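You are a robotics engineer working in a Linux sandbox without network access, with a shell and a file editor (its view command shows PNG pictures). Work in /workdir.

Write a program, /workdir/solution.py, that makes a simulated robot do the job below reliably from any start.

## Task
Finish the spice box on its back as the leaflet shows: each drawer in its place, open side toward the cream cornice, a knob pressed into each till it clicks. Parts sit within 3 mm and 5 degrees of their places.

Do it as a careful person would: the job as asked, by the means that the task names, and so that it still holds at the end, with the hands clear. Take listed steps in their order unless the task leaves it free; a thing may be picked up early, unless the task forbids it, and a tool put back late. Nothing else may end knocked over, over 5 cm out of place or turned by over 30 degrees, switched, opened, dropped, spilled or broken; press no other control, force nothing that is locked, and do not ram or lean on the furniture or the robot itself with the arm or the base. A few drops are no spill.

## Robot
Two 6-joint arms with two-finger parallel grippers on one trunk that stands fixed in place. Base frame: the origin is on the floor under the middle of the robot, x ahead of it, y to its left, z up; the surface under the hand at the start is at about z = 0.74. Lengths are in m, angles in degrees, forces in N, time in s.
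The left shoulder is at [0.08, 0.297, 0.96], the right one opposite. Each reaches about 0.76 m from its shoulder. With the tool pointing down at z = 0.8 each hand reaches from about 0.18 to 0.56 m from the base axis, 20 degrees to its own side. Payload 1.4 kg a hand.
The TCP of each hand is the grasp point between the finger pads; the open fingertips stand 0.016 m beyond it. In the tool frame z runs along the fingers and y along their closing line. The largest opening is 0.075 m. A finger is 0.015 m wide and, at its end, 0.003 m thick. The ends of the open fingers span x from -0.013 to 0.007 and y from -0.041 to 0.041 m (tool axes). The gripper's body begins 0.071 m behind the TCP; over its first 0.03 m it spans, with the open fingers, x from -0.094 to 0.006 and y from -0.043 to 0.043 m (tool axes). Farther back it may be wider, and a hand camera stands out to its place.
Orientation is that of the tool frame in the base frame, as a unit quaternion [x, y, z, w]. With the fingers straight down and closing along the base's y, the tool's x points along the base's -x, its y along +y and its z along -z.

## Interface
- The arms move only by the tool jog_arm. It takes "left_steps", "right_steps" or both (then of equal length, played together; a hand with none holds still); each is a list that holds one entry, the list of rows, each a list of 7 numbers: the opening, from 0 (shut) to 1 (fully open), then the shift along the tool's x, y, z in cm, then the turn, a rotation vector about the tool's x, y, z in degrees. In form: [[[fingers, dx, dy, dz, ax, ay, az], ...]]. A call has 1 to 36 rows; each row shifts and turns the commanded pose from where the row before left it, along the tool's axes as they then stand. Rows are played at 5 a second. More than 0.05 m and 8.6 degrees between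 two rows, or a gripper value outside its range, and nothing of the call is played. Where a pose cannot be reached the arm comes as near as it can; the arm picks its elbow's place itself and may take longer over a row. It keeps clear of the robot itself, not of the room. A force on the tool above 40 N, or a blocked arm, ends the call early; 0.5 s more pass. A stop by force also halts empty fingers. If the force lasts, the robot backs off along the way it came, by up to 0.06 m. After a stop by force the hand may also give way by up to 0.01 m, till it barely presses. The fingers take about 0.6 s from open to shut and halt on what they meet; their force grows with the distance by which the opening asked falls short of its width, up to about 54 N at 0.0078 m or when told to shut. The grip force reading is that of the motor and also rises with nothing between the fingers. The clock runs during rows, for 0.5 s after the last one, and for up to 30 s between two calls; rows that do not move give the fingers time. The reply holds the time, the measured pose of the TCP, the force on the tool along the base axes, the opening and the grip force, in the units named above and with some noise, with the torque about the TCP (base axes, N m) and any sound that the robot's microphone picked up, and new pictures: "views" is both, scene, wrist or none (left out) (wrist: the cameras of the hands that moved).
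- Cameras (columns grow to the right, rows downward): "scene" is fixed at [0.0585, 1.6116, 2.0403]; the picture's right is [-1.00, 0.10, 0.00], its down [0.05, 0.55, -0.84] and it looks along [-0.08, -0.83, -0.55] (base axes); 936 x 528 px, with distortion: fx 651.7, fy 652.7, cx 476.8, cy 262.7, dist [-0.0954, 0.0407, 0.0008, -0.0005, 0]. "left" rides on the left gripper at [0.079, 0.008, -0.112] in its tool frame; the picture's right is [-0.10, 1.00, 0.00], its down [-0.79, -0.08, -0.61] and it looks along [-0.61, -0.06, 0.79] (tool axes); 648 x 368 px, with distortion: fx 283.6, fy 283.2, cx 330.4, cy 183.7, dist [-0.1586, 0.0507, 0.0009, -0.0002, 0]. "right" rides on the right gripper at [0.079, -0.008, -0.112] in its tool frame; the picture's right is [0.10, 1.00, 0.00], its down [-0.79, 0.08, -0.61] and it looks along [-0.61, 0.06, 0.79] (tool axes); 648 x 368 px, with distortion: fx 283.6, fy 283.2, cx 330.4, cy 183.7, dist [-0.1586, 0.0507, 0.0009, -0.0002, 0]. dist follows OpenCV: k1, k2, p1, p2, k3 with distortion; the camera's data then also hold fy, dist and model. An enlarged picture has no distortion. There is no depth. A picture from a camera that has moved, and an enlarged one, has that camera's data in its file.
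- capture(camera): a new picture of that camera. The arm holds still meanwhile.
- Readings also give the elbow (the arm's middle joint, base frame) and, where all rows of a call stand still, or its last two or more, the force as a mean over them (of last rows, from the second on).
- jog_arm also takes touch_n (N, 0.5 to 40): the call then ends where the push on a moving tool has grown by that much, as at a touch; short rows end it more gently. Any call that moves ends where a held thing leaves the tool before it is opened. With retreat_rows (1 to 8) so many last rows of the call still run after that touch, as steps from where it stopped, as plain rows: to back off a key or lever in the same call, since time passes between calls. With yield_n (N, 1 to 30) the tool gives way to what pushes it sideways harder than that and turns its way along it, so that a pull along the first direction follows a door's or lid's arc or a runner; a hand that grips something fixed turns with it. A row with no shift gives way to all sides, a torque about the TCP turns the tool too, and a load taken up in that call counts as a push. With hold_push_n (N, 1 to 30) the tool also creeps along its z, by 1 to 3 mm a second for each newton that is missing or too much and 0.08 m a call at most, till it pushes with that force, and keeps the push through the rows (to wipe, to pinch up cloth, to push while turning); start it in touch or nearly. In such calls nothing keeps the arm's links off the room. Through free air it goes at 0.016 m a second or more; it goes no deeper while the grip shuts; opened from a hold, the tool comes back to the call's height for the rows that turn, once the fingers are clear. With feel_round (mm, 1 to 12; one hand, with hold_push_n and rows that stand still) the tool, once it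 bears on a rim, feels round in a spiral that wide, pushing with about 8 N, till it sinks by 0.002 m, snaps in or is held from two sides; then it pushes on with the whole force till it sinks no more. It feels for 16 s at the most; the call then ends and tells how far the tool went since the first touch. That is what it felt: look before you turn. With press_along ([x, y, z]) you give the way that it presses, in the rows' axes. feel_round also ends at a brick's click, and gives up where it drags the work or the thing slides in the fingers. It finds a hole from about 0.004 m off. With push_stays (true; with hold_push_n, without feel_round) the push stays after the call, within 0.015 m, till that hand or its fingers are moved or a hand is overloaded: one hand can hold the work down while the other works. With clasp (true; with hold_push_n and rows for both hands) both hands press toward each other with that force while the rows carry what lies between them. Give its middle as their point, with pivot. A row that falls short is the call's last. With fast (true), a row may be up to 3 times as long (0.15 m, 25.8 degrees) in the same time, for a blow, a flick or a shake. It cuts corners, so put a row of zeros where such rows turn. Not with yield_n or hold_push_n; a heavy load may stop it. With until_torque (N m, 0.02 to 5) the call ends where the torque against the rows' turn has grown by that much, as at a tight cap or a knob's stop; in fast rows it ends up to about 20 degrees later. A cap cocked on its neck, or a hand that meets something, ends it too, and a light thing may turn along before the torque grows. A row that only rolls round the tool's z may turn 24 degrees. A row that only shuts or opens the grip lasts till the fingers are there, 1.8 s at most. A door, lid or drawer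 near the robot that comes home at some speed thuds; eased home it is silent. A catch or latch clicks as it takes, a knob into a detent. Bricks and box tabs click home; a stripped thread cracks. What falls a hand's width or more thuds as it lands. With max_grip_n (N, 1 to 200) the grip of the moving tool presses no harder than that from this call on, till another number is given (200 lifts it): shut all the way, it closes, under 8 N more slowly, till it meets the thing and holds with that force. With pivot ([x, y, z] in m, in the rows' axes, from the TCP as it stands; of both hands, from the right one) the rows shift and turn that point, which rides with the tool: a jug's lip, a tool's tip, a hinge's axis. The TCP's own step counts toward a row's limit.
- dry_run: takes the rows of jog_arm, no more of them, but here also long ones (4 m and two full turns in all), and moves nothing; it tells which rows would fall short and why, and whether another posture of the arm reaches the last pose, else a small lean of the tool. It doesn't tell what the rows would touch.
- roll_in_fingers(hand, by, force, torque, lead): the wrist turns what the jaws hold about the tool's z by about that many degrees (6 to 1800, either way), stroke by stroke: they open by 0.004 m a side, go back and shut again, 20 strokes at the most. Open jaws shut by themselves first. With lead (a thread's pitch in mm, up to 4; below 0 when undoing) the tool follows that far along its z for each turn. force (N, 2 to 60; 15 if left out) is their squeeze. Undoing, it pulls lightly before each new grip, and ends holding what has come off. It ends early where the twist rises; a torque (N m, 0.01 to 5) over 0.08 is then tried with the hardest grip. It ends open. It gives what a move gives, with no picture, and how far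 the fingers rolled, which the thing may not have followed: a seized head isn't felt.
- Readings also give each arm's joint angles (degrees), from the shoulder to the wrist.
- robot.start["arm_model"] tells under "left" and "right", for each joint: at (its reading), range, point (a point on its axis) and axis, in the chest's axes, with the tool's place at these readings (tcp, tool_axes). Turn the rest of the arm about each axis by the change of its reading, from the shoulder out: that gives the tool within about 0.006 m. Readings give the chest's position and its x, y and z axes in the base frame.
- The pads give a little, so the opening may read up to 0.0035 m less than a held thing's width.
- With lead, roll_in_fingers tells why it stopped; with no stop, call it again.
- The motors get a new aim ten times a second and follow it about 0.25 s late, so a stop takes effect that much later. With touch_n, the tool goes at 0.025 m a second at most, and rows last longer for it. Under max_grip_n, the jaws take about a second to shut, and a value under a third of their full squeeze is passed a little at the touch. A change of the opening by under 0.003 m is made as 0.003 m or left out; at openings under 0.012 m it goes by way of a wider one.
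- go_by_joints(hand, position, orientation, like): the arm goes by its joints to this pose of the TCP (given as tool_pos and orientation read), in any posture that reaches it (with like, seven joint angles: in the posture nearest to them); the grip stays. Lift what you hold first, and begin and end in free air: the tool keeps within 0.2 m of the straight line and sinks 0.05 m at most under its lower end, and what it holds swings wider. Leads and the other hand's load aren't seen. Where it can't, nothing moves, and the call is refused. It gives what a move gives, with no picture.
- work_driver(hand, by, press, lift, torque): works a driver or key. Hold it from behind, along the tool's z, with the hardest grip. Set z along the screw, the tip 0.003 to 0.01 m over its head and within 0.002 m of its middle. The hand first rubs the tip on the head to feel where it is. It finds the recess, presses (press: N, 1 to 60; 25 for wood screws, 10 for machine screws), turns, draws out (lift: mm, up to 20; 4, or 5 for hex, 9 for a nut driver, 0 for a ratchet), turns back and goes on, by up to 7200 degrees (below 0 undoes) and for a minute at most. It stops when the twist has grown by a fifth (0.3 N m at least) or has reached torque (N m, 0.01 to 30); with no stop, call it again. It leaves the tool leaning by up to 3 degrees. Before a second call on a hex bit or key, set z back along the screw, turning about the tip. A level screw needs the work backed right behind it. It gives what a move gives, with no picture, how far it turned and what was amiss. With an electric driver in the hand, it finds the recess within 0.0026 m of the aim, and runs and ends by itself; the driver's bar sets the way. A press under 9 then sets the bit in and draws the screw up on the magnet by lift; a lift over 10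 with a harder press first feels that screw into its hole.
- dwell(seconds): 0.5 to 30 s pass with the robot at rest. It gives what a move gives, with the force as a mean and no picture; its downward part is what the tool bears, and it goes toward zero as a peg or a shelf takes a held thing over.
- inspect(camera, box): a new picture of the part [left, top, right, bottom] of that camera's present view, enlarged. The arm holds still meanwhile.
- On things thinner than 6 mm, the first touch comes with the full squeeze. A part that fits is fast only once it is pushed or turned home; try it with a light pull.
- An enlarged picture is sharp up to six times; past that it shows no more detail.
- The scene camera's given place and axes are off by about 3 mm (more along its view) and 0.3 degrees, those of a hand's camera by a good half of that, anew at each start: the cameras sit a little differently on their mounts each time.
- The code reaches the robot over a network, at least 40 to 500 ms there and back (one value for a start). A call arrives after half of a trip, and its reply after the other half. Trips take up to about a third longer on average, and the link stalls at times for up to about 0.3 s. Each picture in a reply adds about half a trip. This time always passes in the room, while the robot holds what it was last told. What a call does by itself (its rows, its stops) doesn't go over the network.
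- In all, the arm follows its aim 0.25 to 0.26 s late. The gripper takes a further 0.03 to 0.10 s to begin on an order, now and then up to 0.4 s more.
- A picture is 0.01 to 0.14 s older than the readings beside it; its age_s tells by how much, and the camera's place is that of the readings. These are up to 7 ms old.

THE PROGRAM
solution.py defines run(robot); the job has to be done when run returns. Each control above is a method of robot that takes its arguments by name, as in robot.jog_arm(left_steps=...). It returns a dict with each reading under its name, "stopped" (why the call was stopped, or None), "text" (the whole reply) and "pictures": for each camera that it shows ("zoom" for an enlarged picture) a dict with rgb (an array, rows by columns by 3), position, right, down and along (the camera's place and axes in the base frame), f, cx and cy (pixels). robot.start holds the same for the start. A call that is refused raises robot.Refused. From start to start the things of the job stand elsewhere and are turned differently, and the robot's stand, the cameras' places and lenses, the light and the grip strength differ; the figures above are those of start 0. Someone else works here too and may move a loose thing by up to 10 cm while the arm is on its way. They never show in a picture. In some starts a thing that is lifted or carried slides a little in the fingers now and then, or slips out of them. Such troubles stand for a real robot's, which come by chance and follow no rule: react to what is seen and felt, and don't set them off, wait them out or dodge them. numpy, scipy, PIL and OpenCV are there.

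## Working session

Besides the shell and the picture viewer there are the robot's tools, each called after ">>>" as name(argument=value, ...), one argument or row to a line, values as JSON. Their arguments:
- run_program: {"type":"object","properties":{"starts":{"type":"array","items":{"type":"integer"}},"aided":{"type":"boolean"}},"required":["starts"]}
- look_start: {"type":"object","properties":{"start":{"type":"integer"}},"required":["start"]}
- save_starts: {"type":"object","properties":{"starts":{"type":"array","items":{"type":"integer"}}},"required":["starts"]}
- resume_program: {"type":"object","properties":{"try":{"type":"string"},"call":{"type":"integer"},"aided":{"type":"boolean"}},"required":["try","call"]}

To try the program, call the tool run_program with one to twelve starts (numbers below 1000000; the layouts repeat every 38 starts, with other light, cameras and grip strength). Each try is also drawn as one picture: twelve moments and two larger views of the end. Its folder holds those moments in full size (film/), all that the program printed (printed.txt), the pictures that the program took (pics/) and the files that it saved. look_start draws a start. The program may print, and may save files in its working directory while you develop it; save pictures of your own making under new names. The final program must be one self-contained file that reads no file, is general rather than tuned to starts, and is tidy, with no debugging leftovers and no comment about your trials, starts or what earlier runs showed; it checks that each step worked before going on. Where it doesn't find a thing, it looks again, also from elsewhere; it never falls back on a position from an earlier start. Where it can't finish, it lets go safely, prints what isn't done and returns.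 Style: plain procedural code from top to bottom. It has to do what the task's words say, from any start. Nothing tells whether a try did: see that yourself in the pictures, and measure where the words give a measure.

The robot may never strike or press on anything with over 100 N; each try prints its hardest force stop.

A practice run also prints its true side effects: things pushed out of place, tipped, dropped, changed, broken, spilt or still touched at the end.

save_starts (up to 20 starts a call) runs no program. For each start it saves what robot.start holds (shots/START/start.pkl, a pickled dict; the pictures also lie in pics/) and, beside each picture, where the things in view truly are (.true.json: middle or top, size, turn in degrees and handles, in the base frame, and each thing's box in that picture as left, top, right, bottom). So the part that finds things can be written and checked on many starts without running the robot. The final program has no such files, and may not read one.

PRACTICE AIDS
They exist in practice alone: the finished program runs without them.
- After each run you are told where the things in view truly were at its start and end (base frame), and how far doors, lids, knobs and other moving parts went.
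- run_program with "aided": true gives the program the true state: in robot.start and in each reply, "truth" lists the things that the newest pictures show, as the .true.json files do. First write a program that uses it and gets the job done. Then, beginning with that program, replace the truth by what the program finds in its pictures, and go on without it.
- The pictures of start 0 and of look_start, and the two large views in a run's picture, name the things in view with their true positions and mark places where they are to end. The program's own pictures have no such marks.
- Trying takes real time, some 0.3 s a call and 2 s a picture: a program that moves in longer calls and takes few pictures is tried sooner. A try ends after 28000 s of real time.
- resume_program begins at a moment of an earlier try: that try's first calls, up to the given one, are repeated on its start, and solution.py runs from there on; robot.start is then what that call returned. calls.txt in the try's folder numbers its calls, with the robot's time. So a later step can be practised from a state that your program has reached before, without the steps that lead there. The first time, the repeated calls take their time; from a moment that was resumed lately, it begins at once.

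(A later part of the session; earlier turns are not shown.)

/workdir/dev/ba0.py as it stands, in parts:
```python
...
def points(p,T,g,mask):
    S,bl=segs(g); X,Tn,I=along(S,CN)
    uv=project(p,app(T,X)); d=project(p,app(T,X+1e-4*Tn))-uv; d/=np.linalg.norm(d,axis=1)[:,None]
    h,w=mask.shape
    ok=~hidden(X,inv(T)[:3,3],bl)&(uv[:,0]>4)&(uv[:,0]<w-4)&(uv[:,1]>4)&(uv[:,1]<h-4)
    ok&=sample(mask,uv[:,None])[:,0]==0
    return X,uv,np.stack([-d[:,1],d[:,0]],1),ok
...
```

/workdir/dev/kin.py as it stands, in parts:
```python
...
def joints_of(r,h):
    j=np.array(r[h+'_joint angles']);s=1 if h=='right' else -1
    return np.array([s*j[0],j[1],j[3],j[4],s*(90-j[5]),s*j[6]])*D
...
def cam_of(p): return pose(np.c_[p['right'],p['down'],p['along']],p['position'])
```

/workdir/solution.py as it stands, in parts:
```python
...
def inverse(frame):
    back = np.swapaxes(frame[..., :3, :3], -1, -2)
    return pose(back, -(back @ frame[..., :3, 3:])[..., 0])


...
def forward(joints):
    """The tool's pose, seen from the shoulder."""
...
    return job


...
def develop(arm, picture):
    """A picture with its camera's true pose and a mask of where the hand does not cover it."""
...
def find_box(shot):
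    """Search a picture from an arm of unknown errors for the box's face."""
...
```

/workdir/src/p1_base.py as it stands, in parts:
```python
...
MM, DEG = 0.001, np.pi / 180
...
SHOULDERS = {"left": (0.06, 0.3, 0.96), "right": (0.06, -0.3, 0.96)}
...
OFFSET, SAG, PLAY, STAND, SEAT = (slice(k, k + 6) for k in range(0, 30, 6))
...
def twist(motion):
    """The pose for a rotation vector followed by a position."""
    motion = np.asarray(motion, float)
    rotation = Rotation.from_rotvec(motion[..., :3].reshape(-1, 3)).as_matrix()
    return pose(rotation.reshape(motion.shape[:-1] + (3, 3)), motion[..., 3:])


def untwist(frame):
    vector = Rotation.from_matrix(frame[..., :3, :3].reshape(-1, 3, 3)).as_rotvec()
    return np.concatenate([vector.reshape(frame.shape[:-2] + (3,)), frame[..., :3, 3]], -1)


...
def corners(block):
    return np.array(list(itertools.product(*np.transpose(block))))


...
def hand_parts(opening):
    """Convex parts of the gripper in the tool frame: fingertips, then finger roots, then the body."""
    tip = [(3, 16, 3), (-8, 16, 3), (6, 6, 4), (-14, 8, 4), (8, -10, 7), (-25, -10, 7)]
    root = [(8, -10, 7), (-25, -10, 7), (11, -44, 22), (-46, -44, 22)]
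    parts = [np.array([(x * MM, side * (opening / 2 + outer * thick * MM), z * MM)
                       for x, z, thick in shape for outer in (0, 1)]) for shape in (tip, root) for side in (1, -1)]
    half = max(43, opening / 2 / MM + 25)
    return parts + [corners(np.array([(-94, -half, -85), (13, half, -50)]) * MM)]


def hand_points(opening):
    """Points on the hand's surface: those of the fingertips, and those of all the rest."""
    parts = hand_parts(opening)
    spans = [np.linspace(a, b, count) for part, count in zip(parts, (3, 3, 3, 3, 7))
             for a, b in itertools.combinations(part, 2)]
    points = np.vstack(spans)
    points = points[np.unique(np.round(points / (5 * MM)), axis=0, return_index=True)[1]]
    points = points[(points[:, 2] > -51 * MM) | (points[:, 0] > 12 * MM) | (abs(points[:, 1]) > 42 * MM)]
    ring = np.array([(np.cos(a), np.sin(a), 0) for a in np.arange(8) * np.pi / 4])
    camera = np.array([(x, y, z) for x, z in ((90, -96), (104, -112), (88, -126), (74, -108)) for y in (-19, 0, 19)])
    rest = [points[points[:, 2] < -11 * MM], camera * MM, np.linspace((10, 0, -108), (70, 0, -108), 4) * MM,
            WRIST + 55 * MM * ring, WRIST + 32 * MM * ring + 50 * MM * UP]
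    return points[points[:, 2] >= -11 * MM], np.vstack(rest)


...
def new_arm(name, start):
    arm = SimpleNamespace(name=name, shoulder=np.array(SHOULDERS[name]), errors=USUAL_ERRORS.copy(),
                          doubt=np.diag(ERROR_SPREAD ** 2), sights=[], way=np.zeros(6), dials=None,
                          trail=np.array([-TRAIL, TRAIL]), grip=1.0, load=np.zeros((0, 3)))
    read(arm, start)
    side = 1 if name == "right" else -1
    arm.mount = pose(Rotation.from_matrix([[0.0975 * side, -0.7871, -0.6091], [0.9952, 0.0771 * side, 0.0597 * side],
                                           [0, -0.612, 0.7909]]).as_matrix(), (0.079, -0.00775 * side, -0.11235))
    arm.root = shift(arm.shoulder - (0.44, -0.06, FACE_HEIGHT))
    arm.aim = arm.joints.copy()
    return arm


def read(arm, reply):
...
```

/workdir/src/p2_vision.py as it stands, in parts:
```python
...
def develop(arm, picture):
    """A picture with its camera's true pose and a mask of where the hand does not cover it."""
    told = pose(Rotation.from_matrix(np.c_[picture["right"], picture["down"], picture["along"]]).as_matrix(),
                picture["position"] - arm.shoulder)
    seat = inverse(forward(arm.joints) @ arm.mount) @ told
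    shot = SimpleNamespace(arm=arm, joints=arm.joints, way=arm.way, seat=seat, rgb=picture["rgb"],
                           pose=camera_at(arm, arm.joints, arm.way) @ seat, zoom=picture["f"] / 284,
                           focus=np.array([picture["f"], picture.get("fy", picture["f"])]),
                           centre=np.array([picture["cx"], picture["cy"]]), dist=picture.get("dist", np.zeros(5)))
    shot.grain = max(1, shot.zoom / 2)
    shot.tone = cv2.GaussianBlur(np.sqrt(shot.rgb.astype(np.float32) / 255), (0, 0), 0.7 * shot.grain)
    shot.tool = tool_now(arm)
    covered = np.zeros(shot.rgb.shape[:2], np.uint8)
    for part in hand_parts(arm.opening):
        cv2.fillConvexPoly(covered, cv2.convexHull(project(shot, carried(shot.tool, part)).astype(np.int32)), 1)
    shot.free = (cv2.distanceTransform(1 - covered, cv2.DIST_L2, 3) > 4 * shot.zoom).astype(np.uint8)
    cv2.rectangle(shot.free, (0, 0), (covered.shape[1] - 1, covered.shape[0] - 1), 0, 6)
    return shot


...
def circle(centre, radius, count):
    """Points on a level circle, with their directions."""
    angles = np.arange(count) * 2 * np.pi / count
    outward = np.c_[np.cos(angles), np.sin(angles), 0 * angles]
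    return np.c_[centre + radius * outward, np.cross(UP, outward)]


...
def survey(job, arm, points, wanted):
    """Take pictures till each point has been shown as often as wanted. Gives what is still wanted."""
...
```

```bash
        wanted = wanted - shown[gain.argmax()]
        shown[abs(postures - chosen[-1]).max(1) < 15 * DEG] = False
    while chosen:
        travel(job, arm, chosen.pop(length(np.array(chosen) - arm.joints).argmin()))
        job.shots.append(photograph(job, arm))
        anchor(job.shots[-1])
    return wanted
E
cat > dbg.py <<'E'
import pickle, os, time
np.set_printoptions(precision=2, suppress=True, linewidth=200)
DBG = SimpleNamespace(file=None, n=0, calls=0, truth={}, shots=[], t=0)
def log(*a):
    if DBG.file is None: DBG.file = open('log.txt', 'w')
    print(f'[{DBG.calls}]', *a, file=DBG.file, flush=True)
def trace(job, arm, reply):
    DBG.t = reply['time']
    tail = [l for l in reply['text'].split('\n') if not l.startswith(('time', 'left_', 'right_', 'chest', 'left joints allow', 'right joints allow'))]
    if reply['stopped'] or any(tail): log('   !', arm.name, reply['stopped'], ' | '.join(tail)[:400])
class Counted:
    def __init__(s, r): s.r = r; s.Refused = r.Refused; s.start = r.start
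    def __getattr__(s, k):
        def f(**a):
            DBG.calls += 1
            out = getattr(s.r, k)(**a)
            if out.get('truth'): DBG.truth = out['truth']
            return out
        return f
def keep(job, shot):
    d = {k: v for k, v in vars(shot).items() if k not in ('arm', 'tone')}
    d.update(hand=shot.arm.name, truth=DBG.truth, call=DBG.calls, opening=shot.arm.opening)
    d['rgb'] = cv2.imencode('.png', d['rgb'])[1]; d['free'] = cv2.imencode('.png', d['free'])[1]
    shot.id = DBG.calls
    os.makedirs('s', exist_ok=True); pickle.dump(d, open(f's/{DBG.calls:04d}.pkl', 'wb'))
def dump(job, name):
    robot, job.robot = job.robot, None
    tones = [(s, s.tone) for s in job.shots]
    for s, _ in tones: s.tone = None
    pickle.dump((job, DBG.calls), open(name + '.pkl', 'wb')); job.robot = robot
    for s, t in tones: s.tone = t
def undump(path):
    job, DBG.calls = pickle.load(open(path, 'rb'))
    for s in job.shots: s.tone = cv2.GaussianBlur(np.sqrt(s.rgb.astype(np.float32) / 255), (0, 0), 0.7 * s.grain)
    return job
E
cat > t_survey.py <<'E'


def run(robot):
    robot = Counted(robot)
    job = SimpleNamespace(robot=robot, arms=[new_arm(name, robot.start) for name in SHOULDERS], active=None,
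                          things=[], shots=[], surveyed=False, random=np.random.default_rng(0),
                          leaflet=[((1, 0), 0.16)])
    for arm in job.arms:
        arm.lens = develop(arm, robot.start["pictures"][arm.name])
        regain_aim(job, arm)
    map_room(job)
    job.active = job.arms[1]
    points = lattice((*AREA[0], BOARD + 0.01), (*AREA[1], BOARD + 0.01), 0.02)
    points = points[(abs(points[:, 0]) > 0.08) | (abs(points[:, 1]) > 0.13)]
    wanted = np.full(len(points), 2)
    for arm in job.arms:
        use(job, arm)
        if not meet_box(job, arm):
            print("no box"); return
        if arm is job.arms[0]:
            job.arms[1].root = arm.root @ shift(job.arms[1].shoulder - arm.shoulder)
        map_room(job)
        n = len(job.shots)
        study_box(job, arm, 9)
        wanted = wanted - sighted_from(arm, np.array([s.joints for s in job.shots[n:]]), points).sum(0)
        mine = (points[:, 1] * arm.shoulder[1] > 0) | (arm is job.arms[1])
        wanted[mine] = survey(job, arm, points[mine], wanted[mine])
        log(arm.name, (arm.errors / ERROR_UNITS), '\n', np.sqrt(np.diag(arm.doubt)) / ERROR_UNITS, '\n', arm.trail / DEG, 'left', (wanted > 0).sum(), (wanted > 1).sum())
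    dump(job, 'survey')
    print(DBG.calls, len(job.shots), DBG.t)
E
cat > ../build.py <<'E'
import sys,re
parts=sys.argv[1:]; final='final' in parts
src=''.join(open(f'/workdir/src/{p}.py').read() for p in ['p1_base']+([] if final else ['dbg'])+[p for p in parts if p!='final'])
if final: src=''.join(l for l in src.splitlines(True) if not l.rstrip().endswith('#dbg'))
open('/workdir/solution.py','w').write(src); compile(src,'solution.py','exec'); print(len(src.splitlines()),'lines')
E
cd ..; python3 build.py p2_vision t_survey
cat > dev/t0.py <<'E'
import sys; sys.path.insert(0,'/workdir')
from solution import *
import solution
DBG.file=sys.stdout
st=pickle.load(open('/workdir/shots/1/start.pkl','rb'))
arms=[new_arm(n,st) for n in SHOULDERS]
print([len(x) for x in hand_points(0.075)])
ims=[]
for a in arms:
    s=develop(a,st['pictures'][a.name]); print(untwist(s.seat)/np.r_[[DEG]*3,[MM]*3])
    o=s.rgb[...,::-1].copy(); o[s.free==0]=o[s.free==0]*0.7+(0,0,70); ims.append(o)
    side=np.sign(a.shoulder[1])
    for x, y, z, heading, tilt in ((0.34, 0.14, 1.0, -35, 10), (0.4, 0.08, 1.0, -35, 15), (0.28, 0.1, 1.0, -40, 5),(0.36, 0.04, 1.0, -55, 15), (0.36, 0.25, 1.0, -50, 10), (0.3, 0.0, 1.0, -30, 5)):
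        tool = shift(np.array([x, side * y, z]) - a.shoulder) @ turn("z", side * heading * DEG)
        print(backward(tool @ turn("y", np.pi - tilt * DEG))[0]/DEG)
    t=time.time(); print(find_box(s),time.time()-t)
cv2.imwrite('/workdir/v/a.png',np.hstack(ims))
E
python3 dev/t0.py
```

```text
776 lines
[54, 165]
[ 0.06 -0.02  0.16  0.74  0.7   0.39]
[-29.97  11.63  86.3   72.11  -0.87   4.95]
[-32.9   26.44  66.58  71.99  -0.54   2.03]
[-42.07  10.72  87.64  76.64   0.18  -2.06]
[-40.9   24.49  69.39  71.56  -3.62  13.64]
[-11.17   7.41  91.16  73.61  -6.25  38.4 ]
[-49.85  32.17  57.9   85.22   1.7  -19.78]
[0]   find_box left [(508, 0.89), (506, 0.88), (507, 0.88), (507, 0.88), (258, 0.44), (217, 0.37)]
True 0.4384024143218994
[-0.05 -0.08  0.09 -0.15  0.11 -0.35]
[29.97 11.63 86.3  72.11  0.87 -4.95]
[32.9  26.44 66.58 71.99  0.54 -2.03]
[42.07 10.72 87.64 76.64 -0.18  2.06]
[ 40.9   24.49  69.39  71.56   3.62 -13.64]
[ 11.17   7.41  91.16  73.61   6.25 -38.4 ]
[49.85 32.17 57.9  85.22 -1.7  19.78]
[0]   find_box right [(512, 0.89), (512, 0.89), (513, 0.89), (512, 0.89), (231, 0.39), (512, 0.89)]
True 0.34699320793151855
```

View /workdir/v/a.png

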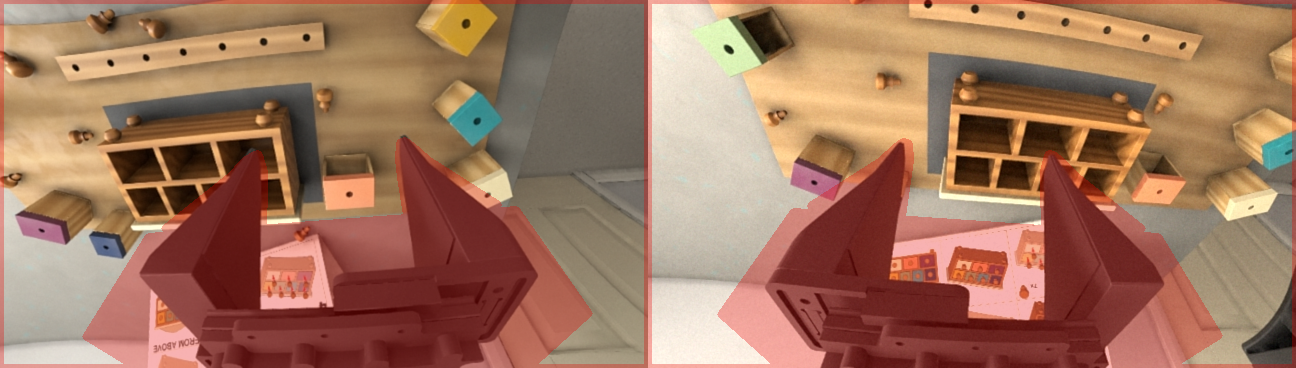

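```bash
cd /workdir; python3 - <<'E'
import re
s=open('src/p1_base.py').read()
s=s.replace('''    parts = [np.array([(x * MM, side * (opening / 2 + outer * thick * MM), z * MM)
                       for x, z, thick in shape for outer in (0, 1)]) for shape in (tip, root) for side in (1, -1)]
    half = max(43, opening / 2 / MM + 25)
    return parts + [corners(np.array([(-94, -half, -85), (13, half, -50)]) * MM)]
''','''    slide = [(11, -44, 22), (-94, -52, 22), (13, -75, 24), (-94, -75, 24)]
    parts = [np.array([(x * MM, side * (opening / 2 + outer * thick * MM), z * MM) for x, z, thick in shape
                       for outer in (0, 1)]) for shape in (tip, root, slide) for side in (1, -1)]
    return parts + [corners(np.array([(-94, -43, -90), (10, 43, -66)]) * MM)]
''').replace("zip(parts, (3, 3, 3, 3, 7))","zip(parts, (3, 3, 3, 3, 6, 6, 6))").replace("points = points[(points[:, 2] > -51 * MM) | (points[:, 0] > 12 * MM) | (abs(points[:, 1]) > 42 * MM)]","points = points[(points[:, 2] > -67 * MM) | (points[:, 0] > 9 * MM) | (abs(points[:, 1]) > 42 * MM)]")
s=s.replace("fingertips, then finger roots, then the body","fingertips, finger roots, their slides and the body")
open('src/p1_base.py','w').write(s)
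E
python3 build.py p2_vision t_survey
cat > dev/t0.py <<'E'
import sys; sys.path.insert(0,'/workdir')
from solution import *
DBG.file=open('/dev/null','w')
print([len(x) for x in hand_points(0.075)])
for k in range(0,26,2):
    st=pickle.load(open(f'/workdir/shots/{k}/start.pkl','rb'))
    arms=[new_arm(n,st) for n in SHOULDERS]; ims=[]; out=[]
    for a in arms:
        s=develop(a,st['pictures'][a.name]); out+=[untwist(s.seat)/np.r_[[DEG]*3,[MM]*3],find_box(s),(a.shoulder-(a.root@twist(a.errors[STAND]))[:3,3])*1000]
        o=s.rgb[...,::-1].copy(); o[s.free==0]=o[s.free==0]*0.7+(0,0,70); ims.append(o)
    print(k,*out)
cv2.imwrite('/workdir/v/a.png',np.hstack(ims))
E
python3 dev/t0.py
```

```text
776 lines
[54, 322]
0 [ 0.06  0.04  0.03 -0.73 -0.12 -0.37] True [521.79 -31.34 825.88] [ 0.1  -0.01  0.01  0.1   0.47 -0.12] True [518.23 -23.07 826.96]
2 [-0.09  0.02 -0.04 -0.76 -0.6  -0.04] True [469.67 -27.49 824.55] [-0.04  0.07 -0.05  0.17 -0.18 -0.21] True [473.55 -25.01 826.16]
4 [-0.05  0.05 -0.01  0.16  0.13  0.35] True [ 374.73 -175.55  823.83] [ 0.01  0.03 -0.07 -0.02  0.28 -0.43] True [ 384.18 -179.18  824.36]
6 [ 0.03  0.05 -0.11 -0.25  0.34  0.52] True [ 357.57 -178.63  823.57] [ 0.01  0.06  0.01 -0.03  0.52 -0.23] True [ 358.16 -178.65  827.57]
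8 [ 0.04 -0.1   0.02  0.6   0.58  0.51] True [417.09  25.03 828.18] [ 0.03 -0.04  0.01 -0.35  0.03 -0.32] True [410.84  23.31 825.48]
10 [-0.16 -0.03  0.02 -0.94 -0.16  0.18] True [473.78 -36.3  826.27] [-0.14 -0.06 -0.01  0.44  0.2  -0.74] True [446.03 -21.   829.12]
12 [0.02 0.02 0.02 0.11 0.42 0.57] True [516.1  -27.01 825.07] [ 0.08 -0.03 -0.02  0.05  0.14 -0.57] True [510.25 -29.37 827.36]
14 [ 0.08  0.06  0.04  0.83  0.05 -0.06] True [512.4   22.07 824.04] [-0.03 -0.02  0.04 -0.16  0.26 -0.29] True [495.6   23.77 828.87]
16 [-0.03  0.02  0.02 -0.43  0.13  0.24] True [472.57 -33.48 822.99] [ 0.02  0.14 -0.   -0.14  0.38 -0.3 ] True [451.37 -30.99 826.07]
18 [-0.05  0.01 -0.04  0.29 -0.59 -0.4 ] True [403.25 -28.9  828.08] [-0.02 -0.12 -0.    0.04  0.06 -0.19] True [416.54 -28.19 823.15]
20 [-0.07  0.01 -0.02  0.74 -0.58 -0.22] True [420.15 -79.37 824.56] [ 0.03  0.04  0.02  0.13  0.19 -0.05] True [420.95 -77.9  827.29]
22 [-0.09  0.03 -0.09 -0.38  0.64  0.79] True [413.96  21.07 825.93] [-0.01  0.02 -0.06  0.07  0.31 -0.57] True [408.92  29.86 827.17]
24 [-0.07  0.03 -0.11  0.66  0.32  0.67] True [365.11 -31.23 826.08] [-0.11 -0.01 -0.01  0.01 -0.1  -0.33] True [362.64 -29.09 826.41]
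```

View /workdir/v/a.png

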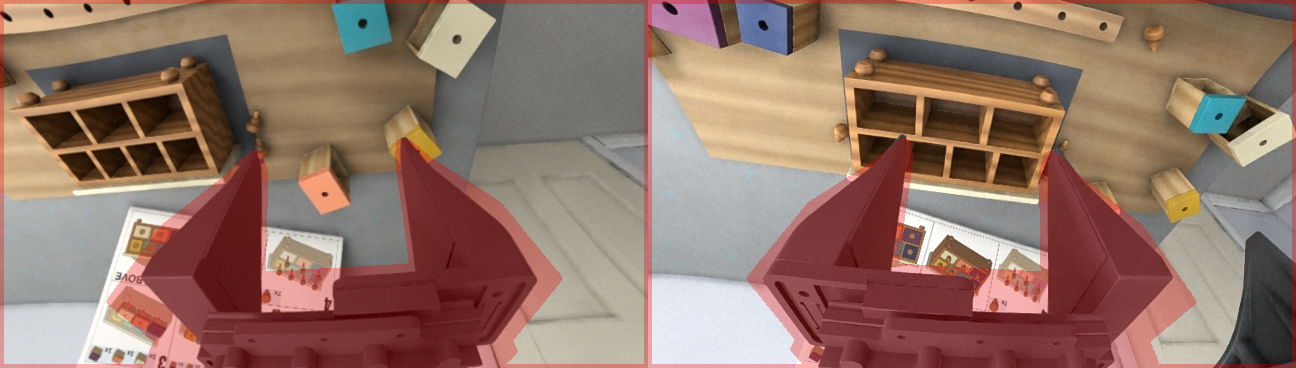

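```bash
cd /workdir; cat > dev/t1.py <<'E'
import sys; sys.path.insert(0,'/workdir')
from solution import *
import kin
data=pickle.load(open('/workdir/dev/err0.pkl','rb'))
for (s,h),L in data.items():
    a=new_arm(h,L[0]['r']); X=[];Y=[]
    for o in L:
        read(a,o['r']); C=kin.cam_of(o['p']); C[:3,3]-=a.shoulder
        X.append(np.r_[untwist(inverse(forward(a.joints)@a.mount)@C)[:3]/DEG,(inverse(forward(a.joints))@C-a.mount)[:3,3]/MM])
        q=kin.joints_of(o['r'],h); Y.append(np.r_[(forward(q)-forward(a.joints))[:3,3]/MM,(forward(q)@a.mount-C)[:3,3]/MM])
    print(s,h,np.mean(X,0),np.std(X,0),np.mean(Y,0),np.std(Y,0))
E
cd dev; python3 t1.py
```

```text
1 right [-0.01 -0.04  0.04  0.01 -0.15 -0.52] [0.04 0.05 0.04 0.15 0.2  0.18] [-0.04 -0.07  0.05  0.04  0.18 -0.43] [0.21 0.26 0.28 0.16 0.19 0.22]
1 left [ 0.01 -0.03  0.01 -0.07  0.59  0.08] [0.05 0.04 0.04 0.6  0.34 0.29] [ 0.01  0.07  0.12 -0.76 -0.5   0.24] [0.21 0.23 0.28 0.16 0.16 0.2 ]
8 right [ 0.04 -0.03  0.01  0.01 -0.05 -0.44] [0.05 0.06 0.04 0.17 0.25 0.17] [-0.1  -0.02  0.13  0.06  0.15 -0.29] [0.21 0.22 0.26 0.15 0.19 0.15]
8 left [-0.02 -0.06 -0.01 -0.19  0.56  0.18] [0.05 0.05 0.04 0.46 0.43 0.22] [-0.04  0.02  0.04 -0.8  -0.29  0.16] [0.19 0.22 0.22 0.14 0.2  0.17]
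19 right [ 0.02 -0.03  0.07 -0.29  0.07 -0.23] [0.06 0.06 0.05 0.23 0.26 0.15] [-0.03 -0.03  0.14 -0.22 -0.21 -0.24] [0.19 0.18 0.21 0.17 0.18 0.17]
19 left [ 0.06 -0.07 -0.01  0.18 -0.42 -0.04] [0.05 0.05 0.06 0.37 0.38 0.2 ] [-0.03 -0.01  0.08  0.6   0.21  0.14] [0.26 0.21 0.26 0.2  0.19 0.19]
```

>>> run_program(
  starts=[0,5,13],
  aided=true,
)

```text
start 0: the program ran to its end; ended at 145 s after 76 calls; force stops 0; side effects: none; picture: runs/008_start0/film.png
truly, at the start (base frame, m): blue spice drawer middle [0.513, -0.213, 0.784], turned 69.0 degrees; teal spice drawer middle [0.48, 0.268, 0.784], turned -45.0 degrees; green spice drawer middle [0.368, -0.373, 0.784], turned 26.0 degrees; yellow spice drawer middle [0.573, 0.351, 0.784], turned -43.0 degrees; purple spice drawer middle [0.556, -0.333, 0.784], turned -22.0 degrees; orange spice drawer middle [0.443, 0.402, 0.78], turned -66.0 degrees; cream spice drawer middle [0.362, 0.286, 0.784], turned 87.0 degrees; wooden peg knob middle [0.428, 0.194, 0.758], turned 61.0 degrees; wooden peg knob middle [0.341, -0.087, 0.758], turned -117.0 degrees; wooden peg knob middle [0.373, 0.158, 0.758], turned 23.0 degrees; wooden peg knob middle [0.326, -0.128, 0.758], turned -146.0 degrees; wooden peg knob middle [0.697, -0.024, 0.749], turned -167.0 degrees; wooden peg knob middle [0.556, 0.118, 0.758], turned -82.0 degrees; wooden peg knob middle [0.63, -0.239, 0.758], turned -8.0 degrees; spice box middle [0.528, -0.028, 0.791], turned -90.0 degrees; spice box work board middle [0.485, -0.028, 0.75], turned -90.0 degrees
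truly, at the end (base frame, m): blue spice drawer middle [0.513, -0.213, 0.784], turned 69.0 degrees; teal spice drawer middle [0.48, 0.268, 0.784], turned -45.0 degrees; green spice drawer middle [0.368, -0.373, 0.784], turned 26.0 degrees; yellow spice drawer middle [0.573, 0.351, 0.784], turned -43.0 degrees; purple spice drawer middle [0.556, -0.333, 0.784], turned -22.0 degrees; orange spice drawer middle [0.443, 0.402, 0.78], turned -66.0 degrees; cream spice drawer middle [0.362, 0.286, 0.784], turned 87.0 degrees; wooden peg knob middle [0.428, 0.194, 0.758], turned 61.0 degrees; wooden peg knob middle [0.341, -0.087, 0.758], turned -117.0 degrees; wooden peg knob middle [0.326, -0.128, 0.758], turned -146.0 degrees; wooden peg knob middle [0.697, -0.024, 0.749], turned -167.0 degrees; wooden peg knob middle [0.556, 0.118, 0.758], turned -82.0 degrees; wooden peg knob middle [0.63, -0.239, 0.758], turned -8.0 degrees; spice box work board middle [0.485, -0.028, 0.75], turned -90.0 degrees; spice box middle [0.528, -0.028, 0.791], turned -90.0 degrees
76 36 144.7

start 5: the program ran to its end; ended at 145 s after 76 calls; force stops 0; side effects: none; picture: runs/008_start5/film.png
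truly, at the start (base frame, m): blue spice drawer middle [0.267, -0.396, 0.784], turned -14.0 degrees; teal spice drawer middle [0.543, 0.012, 0.784], turned -46.0 degrees; green spice drawer middle [0.489, -0.468, 0.784], turned 120.0 degrees; yellow spice drawer middle [0.468, 0.269, 0.763], turned 15.0 degrees; purple spice drawer middle [0.405, -0.389, 0.784], turned 24.0 degrees; orange spice drawer middle [0.512, 0.124, 0.784], turned 90.0 degrees; cream spice drawer middle [0.337, 0.105, 0.784], turned 105.0 degrees; wooden peg knob middle [0.384, -0.018, 0.758], turned -90.0 degrees; wooden peg knob middle [0.234, 0.16, 0.758], turned -94.0 degrees; wooden peg knob middle [0.224, -0.104, 0.758], turned -81.0 degrees; wooden peg knob middle [0.386, -0.448, 0.758], turned 0.0 degrees; wooden peg knob middle [0.387, -0.328, 0.758], turned 65.0 degrees; wooden peg knob middle [0.368, -0.505, 0.758], turned 170.0 degrees; wooden peg knob middle [0.238, -0.479, 0.758], turned 68.0 degrees; spice box middle [0.428, -0.178, 0.791], turned -90.0 degrees; spice box work board middle [0.385, -0.178, 0.75], turned -90.0 degrees
truly, at the end (base frame, m): blue spice drawer middle [0.267, -0.396, 0.784], turned -14.0 degrees; teal spice drawer middle [0.543, 0.012, 0.784], turned -46.0 degrees; green spice drawer middle [0.489, -0.468, 0.784], turned 120.0 degrees; purple spice drawer middle [0.405, -0.389, 0.784], turned 24.0 degrees; orange spice drawer middle [0.512, 0.124, 0.784], turned 90.0 degrees; cream spice drawer middle [0.337, 0.105, 0.784], turned 105.0 degrees; wooden peg knob middle [0.384, -0.018, 0.758], turned -90.0 degrees; wooden peg knob middle [0.234, 0.16, 0.758], turned -94.0 degrees; wooden peg knob middle [0.224, -0.104, 0.758], turned -81.0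 degrees; wooden peg knob middle [0.386, -0.448, 0.758], turned 0.0 degrees; wooden peg knob middle [0.368, -0.505, 0.758], turned 170.0 degrees; wooden peg knob middle [0.238, -0.479, 0.758], turned 68.0 degrees; spice box middle [0.428, -0.178, 0.791], turned -90.0 degrees; spice box work board middle [0.385, -0.178, 0.75], turned -90.0 degrees
76 36 144.9

start 13: the program ran to its end; ended at 161 s after 76 calls; force stops 0; side effects: none; picture: runs/008_start13/film.png
truly, at the start (base frame, m): blue spice drawer middle [0.304, -0.372, 0.784], turned -103.0 degrees; teal spice drawer middle [0.401, 0.276, 0.784], turned -74.0 degrees; green spice drawer middle [0.397, -0.439, 0.782], turned -49.0 degrees; yellow spice drawer middle [0.331, 0.187, 0.784], turned 147.0 degrees; purple spice drawer middle [0.525, -0.321, 0.784], turned 121.0 degrees; orange spice drawer middle [0.437, 0.176, 0.784], turned -76.0 degrees; cream spice drawer middle [0.519, 0.427, 0.763], turned 166.0 degrees; wooden peg knob middle [0.354, -0.115, 0.758], turned -162.0 degrees; wooden peg knob middle [0.594, 0.159, 0.758], turned -31.0 degrees; wooden peg knob middle [0.291, 0.039, 0.758], turned -101.0 degrees; wooden peg knob middle [0.447, -0.314, 0.758], turned -171.0 degrees; wooden peg knob middle [0.281, -0.152, 0.758], turned -114.0 degrees; wooden peg knob middle [0.321, -0.242, 0.758], turned -104.0 degrees; spice box middle [0.478, -0.028, 0.791], turned -90.0 degrees; spice box work board middle [0.435, -0.028, 0.75], turned -90.0 degrees
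truly, at the end (base frame, m): blue spice drawer middle [0.304, -0.372, 0.784], turned -103.0 degrees; teal spice drawer middle [0.401, 0.276, 0.784], turned -74.0 degrees; green spice drawer middle [0.397, -0.439, 0.782], turned -49.0 degrees; yellow spice drawer middle [0.331, 0.187, 0.784], turned 147.0 degrees; purple spice drawer middle [0.525, -0.321, 0.784], turned 121.0 degrees; orange spice drawer middle [0.437, 0.176, 0.784], turned -76.0 degrees; cream spice drawer middle [0.519, 0.427, 0.763], turned 166.0 degrees; wooden peg knob middle [0.354, -0.115, 0.758], turned -162.0 degrees; wooden peg knob middle [0.594, 0.159, 0.758], turned -31.0 degrees; wooden peg knob middle [0.291, 0.039, 0.758], turned -101.0 degrees; wooden peg knob middle [0.447, -0.314, 0.758], turned -171.0 degrees; wooden peg knob middle [0.281, -0.152, 0.758], turned -114.0 degrees; wooden peg knob middle [0.321, -0.242, 0.758], turned -104.0 degrees; spice box middle [0.478, -0.028, 0.791], turned -90.0 degrees; spice box work board middle [0.435, -0.028, 0.75], turned -90.0 degrees
76 36 160.2
```

```bash
cd /workdir; cut -c1-250 runs/008_start0/log.txt | sed 's/  */ /g'; grep -v anchor runs/008_start13/log.txt | sed 's/  */ /g' | cut -c1-200
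```

```text
[5] find_box left [(571, 0.91), (572, 0.91), (570, 0.9), (571, 0.91), (571, 0.91), (219, 0.34)]
[7] anchor left blur 19 hits 383 share 0.84 [ 0.18 0.09 0.05 -2.11 -0.46 -0.07]
[9] anchor left blur 10 hits 488 share 0.94 [-0.03 0.1 0.1 -0.25 -0.12 0.37]
[11] anchor left blur 7 hits 503 share 0.93 [ 0.05 0.2 -0.21 -0.75 -0.8 -1.2 ]
[13] anchor left blur 4 hits 437 share 0.93 [ 0.04 -0. 0.26 0.08 1.59 0.66]
[15] anchor left blur 5 hits 372 share 0.84 [ 0.02 0.03 -0.04 -0.88 0.8 -0.98]
[17] anchor left blur 3 hits 501 share 0.92 [-0. -0.01 -0.1 -1.08 -1.23 0.14]
[19] anchor left blur 3 hits 481 share 0.97 [-0.11 -0.09 0.2 1.4 1.36 0.15]
[21] anchor left blur 2 hits 538 share 0.86 [-0.02 -0.07 -0.1 -0.33 -0.29 0.04]
[23] anchor left blur 2 hits 530 share 0.87 [ 0.03 -0.07 0.01 -0.15 0.31 0.38]
[25] anchor left blur 2 hits 30 share 0.81 [-0.04 -0.06 -0.15 -0.31 -0.66 0.54]
[27] anchor left blur 2 hits 313 share 0.86 [-0.03 0.03 0.13 0.99 1.64 0.76]
[29] anchor left blur 3 hits 170 share 0.77 [-0.02 -0.09 0.08 0.79 1.79 -0.09]
[31] anchor left blur 2 hits 69 share 0.87 [ 0.03 0.05 0.05 0.37 0.86 -0.13]
[33] anchor left blur 2 hits 510 share 0.94 [ 0.06 -0.17 0.03 1.24 -0.35 -0.65]
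[35] anchor left blur 2 hits 600 share 0.95 [-0.12 0.09 -0.02 -1.41 -0.99 0.21]
[37] anchor left blur 2 hits 40 share 0.61 [-0.04 -0.13 -0.03 0.78 0.04 1.68]
[39] anchor left blur 2 hits 50 share 0.83 [-0.07 0.02 0.15 -0.01 -0.02 -0.13]
[41] anchor left blur 2 hits 306 share 0.93 [ 0.03 0.07 0.1 1.65 0.99 -0.15]
[41] left [ 0.03 0.19 -0.4 -0.98 -0.4 0.29 0. 0.05 0.03 0.37 0.39 0. -0.05 -0.03 -0.02 -0.05 -0.18 -0.07 0.03 -1.14 0.13 -1.93 0.54 -2.64 -0.06 -0.04 -0.05 0.78 -1.26 -0.17] 
 [0.45 0.19 0.22 0.18 0.04 0.17 0.01 0.01 0.03 0.07 0.15 0.01 0.01 0.02 0.02 0.02 0.02 0.02 0.06 0.08 0.45 0.47 0.47 1.01 0.04 0.11 0.13 0.42 0.39 0.47] 
 [[-0.3 -1.52 -1.17 -1.25 -1.16 -1. ]
 [ 0.42 1.47 0.9 1.35 1.24 0.84]] left 583 534
[44] find_box right [(587, 0.95), (587, 0.95), (587, 0.95), (587, 0.95), (220, 0.36), (586, 0.95)]
[46] anchor right blur 18 hits 376 share 0.98 [ 0.51 0.67 0.17 -5.32 3.34 -0.61]
[48] anchor right blur 16 hits 380 share 0.84 [ 0.19 -0.23 0.17 1. 1.21 0.06]
[50] anchor right blur 7 hits 426 share 0.90 [-0.08 0.1 0.08 -1.18 -0.26 -2.66]
[52] anchor right blur 4 hits 414 share 0.93 [ 0.15 0.19 0.12 -0.9 0.57 0.59]
[54] anchor right blur 5 hits 456 share 0.90 [-0.02 -0.03 -0.04 0.58 -0.4 -0.57]
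[56] anchor right blur 2 hits 532 share 0.89 [ 0.09 -0.22 0.03 -0.72 1.56 0.93]
[58] anchor right blur 3 hits 475 share 0.93 [ 0.03 0.16 -0.04 -0.41 -0.64 -0.93]
[60] anchor right blur 2 hits 503 share 0.85 [-0.04 0.08 0.28 -2.9 1.67 -0.32]
[62] anchor right blur 3 hits 451 share 0.89 [ 0.06 -0.03 -0.11 0.42 -0.59 -0.21]
[64] anchor right blur 2 hits 237 share 0.80 [-0.1 0. 0.17 -1.3 1.27 -0.2 ]
[66] anchor right blur 2 hits 52 share 0.81 [-0.26 0.17 -0.07 -1.11 -1.77 -2.04]
[68] anchor right blur 2 hits 285 share 0.94 [-0.18 0.17 0.12 -2.69 -0.33 -0.65]
[70] anchor right blur 2 hits 49 share 0.78 [-0.11 0.13 -0. -0.79 -0.5 -0.72]
[72] anchor right blur 4 hits 46 share 0.87 [ 0.03 0. 0.02 -0.08 -0.15 -0.39]
[74] anchor right blur 3 hits 16 share 0.76 [-0.01 0.02 0.03 -0.09 -0.04 0. ]
[76] anchor right blur 2 hits 168 share 0.91 [ 0.05 -0.05 0.12 -0.36 1.54 0.06]
[76] right [-0.15 0.41 0.28 -0.63 2.74 0.05 0. 0.04 0.04 0.42 0.41 0. -0.1 -0.05 -0.07 -0.05 -0.1 -0.09 -0.19 -1.34 -0.64 0.6 -0.57 -1.1 -0.03 0.25 0.17 0.76 -0.4 0.03] 
 [0.45 0.23 0.21 0.16 0.05 0.17 0.01 0.01 0.03 0.07 0.15 0.01 0.02 0.02 0.02 0.02 0.02 0.02 0.07 0.1 0.45 0.5 0.52 1.04 0.04 0.11 0.13 0.43 0.39 0.45] 
 [[-0.42 -1.6 -1.18 -1.19 -1.1 -0.94]
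 [ 0.28 1.46 0.77 1.3 1.2 1.01]] left 33 0
[5] find_box left [(540, 0.91), (540, 0.91), (541, 0.92), (542, 0.92), (540, 0.91), (541, 0.92)]
[39] left [-0.02 0.32 0.28 -0.87 0.29 1.6 -0. 0.04 0.05 0.44 0.64 -0. -0.1 -0.05 -0.02 -0.07 -0.15 -0.11 -0.03 -1.03 -0.1 -4.38 -2.91 1.09 -0.15 0.03 0.01 0.74 0.71 -0.38] 
 [0.45 0.18 0.2 0.15 0.04 0.17 0.01 0.01 0.03 0.08 0.14 0.01 0.01 0.02 0.02 0.02 0.02 0.02 0.07 0.08 0.45 0.48 0.43 0.94 0.04 0.11 0.13 0.41 0.38 0.46] 
 [[-0.38 -1.6 -0.9 -1.17 -1.24 -0.93]
 [ 0.34 1.35 0.99 1.01 1.22 0.84]] left 560 451
[42] find_box right [(542, 0.89), (541, 0.89), (540, 0.89), (539, 0.89), (541, 0.89), (541, 0.89)]
[76] right [ 0.15 0.02 -0.15 -3.19 -2.43 1.3 -0. 0.05 0.02 0.45 0.47 -0. -0.1 -0.01 -0.02 -0.07 -0.12 -0.09 -0.23 -0.72 0.54 -6.67 -8.11 1.25 -0.08 0.07 0.07 -0.5 1.29 0.69] 
 [0.45 0.19 0.17 0.13 0.04 0.17 0.01 0.01 0.02 0.08 0.13 0.01 0.02 0.02 0.02 0.02 0.02 0.02 0.06 0.08 0.45 0.43 0.42 0.88 0.04 0.11 0.13 0.41 0.34 0.43] 
 [[-0.28 -1.42 -1.35 -1.38 -1.25 -0.95]
 [ 0.31 1.25 0.85 1.28 1.19 0.9 ]] left 23 0
```

```bash
cd /workdir; python3 - <<'E'
s=open('src/p2_vision.py').read()
s=s.replace('''                picture["position"] - arm.shoulder)
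    seat =''','''                picture["position"] - arm.shoulder - arm.lens_bias)
    seat =''')
open('src/p2_vision.py','w').write(s)
s=open('src/p1_base.py').read()
s=s.replace('''    arm.aim = arm.joints.copy()
''','''    arm.lens_bias = start["pictures"][name]["position"] - arm.shoulder - (forward(arm.joints) @ arm.mount)[:3, 3]
    arm.aim = arm.joints.copy()
''')
open('src/p1_base.py','w').write(s)
E
python3 build.py p2_vision t_survey
cat > dev/show.py <<'E'
import sys; sys.path.insert(0,'/workdir')
from solution import *
def tile(ims,cols,path='/workdir/v/a.png',scale=1):
    ims=[cv2.resize(i,None,fx=scale,fy=scale,interpolation=cv2.INTER_AREA) if scale!=1 else i for i in ims]
    h=max(i.shape[0] for i in ims); w=max(i.shape[1] for i in ims); G=np.zeros((-(-len(ims)//cols)*h,cols*w,3),np.uint8)
    for k,i in enumerate(ims): G[k//cols*h:k//cols*h+i.shape[0],k%cols*w:k%cols*w+i.shape[1]]=i
    cv2.imwrite(path,G[...,::-1])
def load_shot(run,n):
    d=pickle.load(open(f'{run}/s/{n:04d}.pkl','rb')); s=SimpleNamespace(**d); s.rgb=cv2.imdecode(s.rgb,-1); s.free=cv2.imdecode(s.free,-1)
    s.tone=cv2.GaussianBlur(np.sqrt(s.rgb.astype(np.float32)/255),(0,0),0.7*s.grain); s.id=n; return s
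def label(im,t):
    im=im.copy(); cv2.putText(im,str(t),(4,14),0,0.5,(255,255,0),1); return im
def dots(im,uv,c=(0,255,255)):
    for u in uv: cv2.circle(im,tuple(np.round(u).astype(int).tolist()),1,c,-1)
    return im
import glob,json
def truth(start):
    th={}
    for f in glob.glob(f'/workdir/shots/{start%38}/pics/*.true.json'):
        for t in json.load(open(f))['things']: th[(t['name'],tuple(t['centre']))]=t
    b=np.array([t for t in th.values() if t['name']=='spice box'][0]['centre'])-[0.013,0,-0.034]
    return [dict(t,centre=np.array(t['centre'])-b) for t in th.values()],b
E
cd dev; python3 - <<'E'
from show import *
job=undump('../runs/008_start13/survey.pkl')
tile([label(s.rgb[:270],s.id) for s in job.shots[:18]],3,scale=0.8)
E
```

```text
777 lines
```

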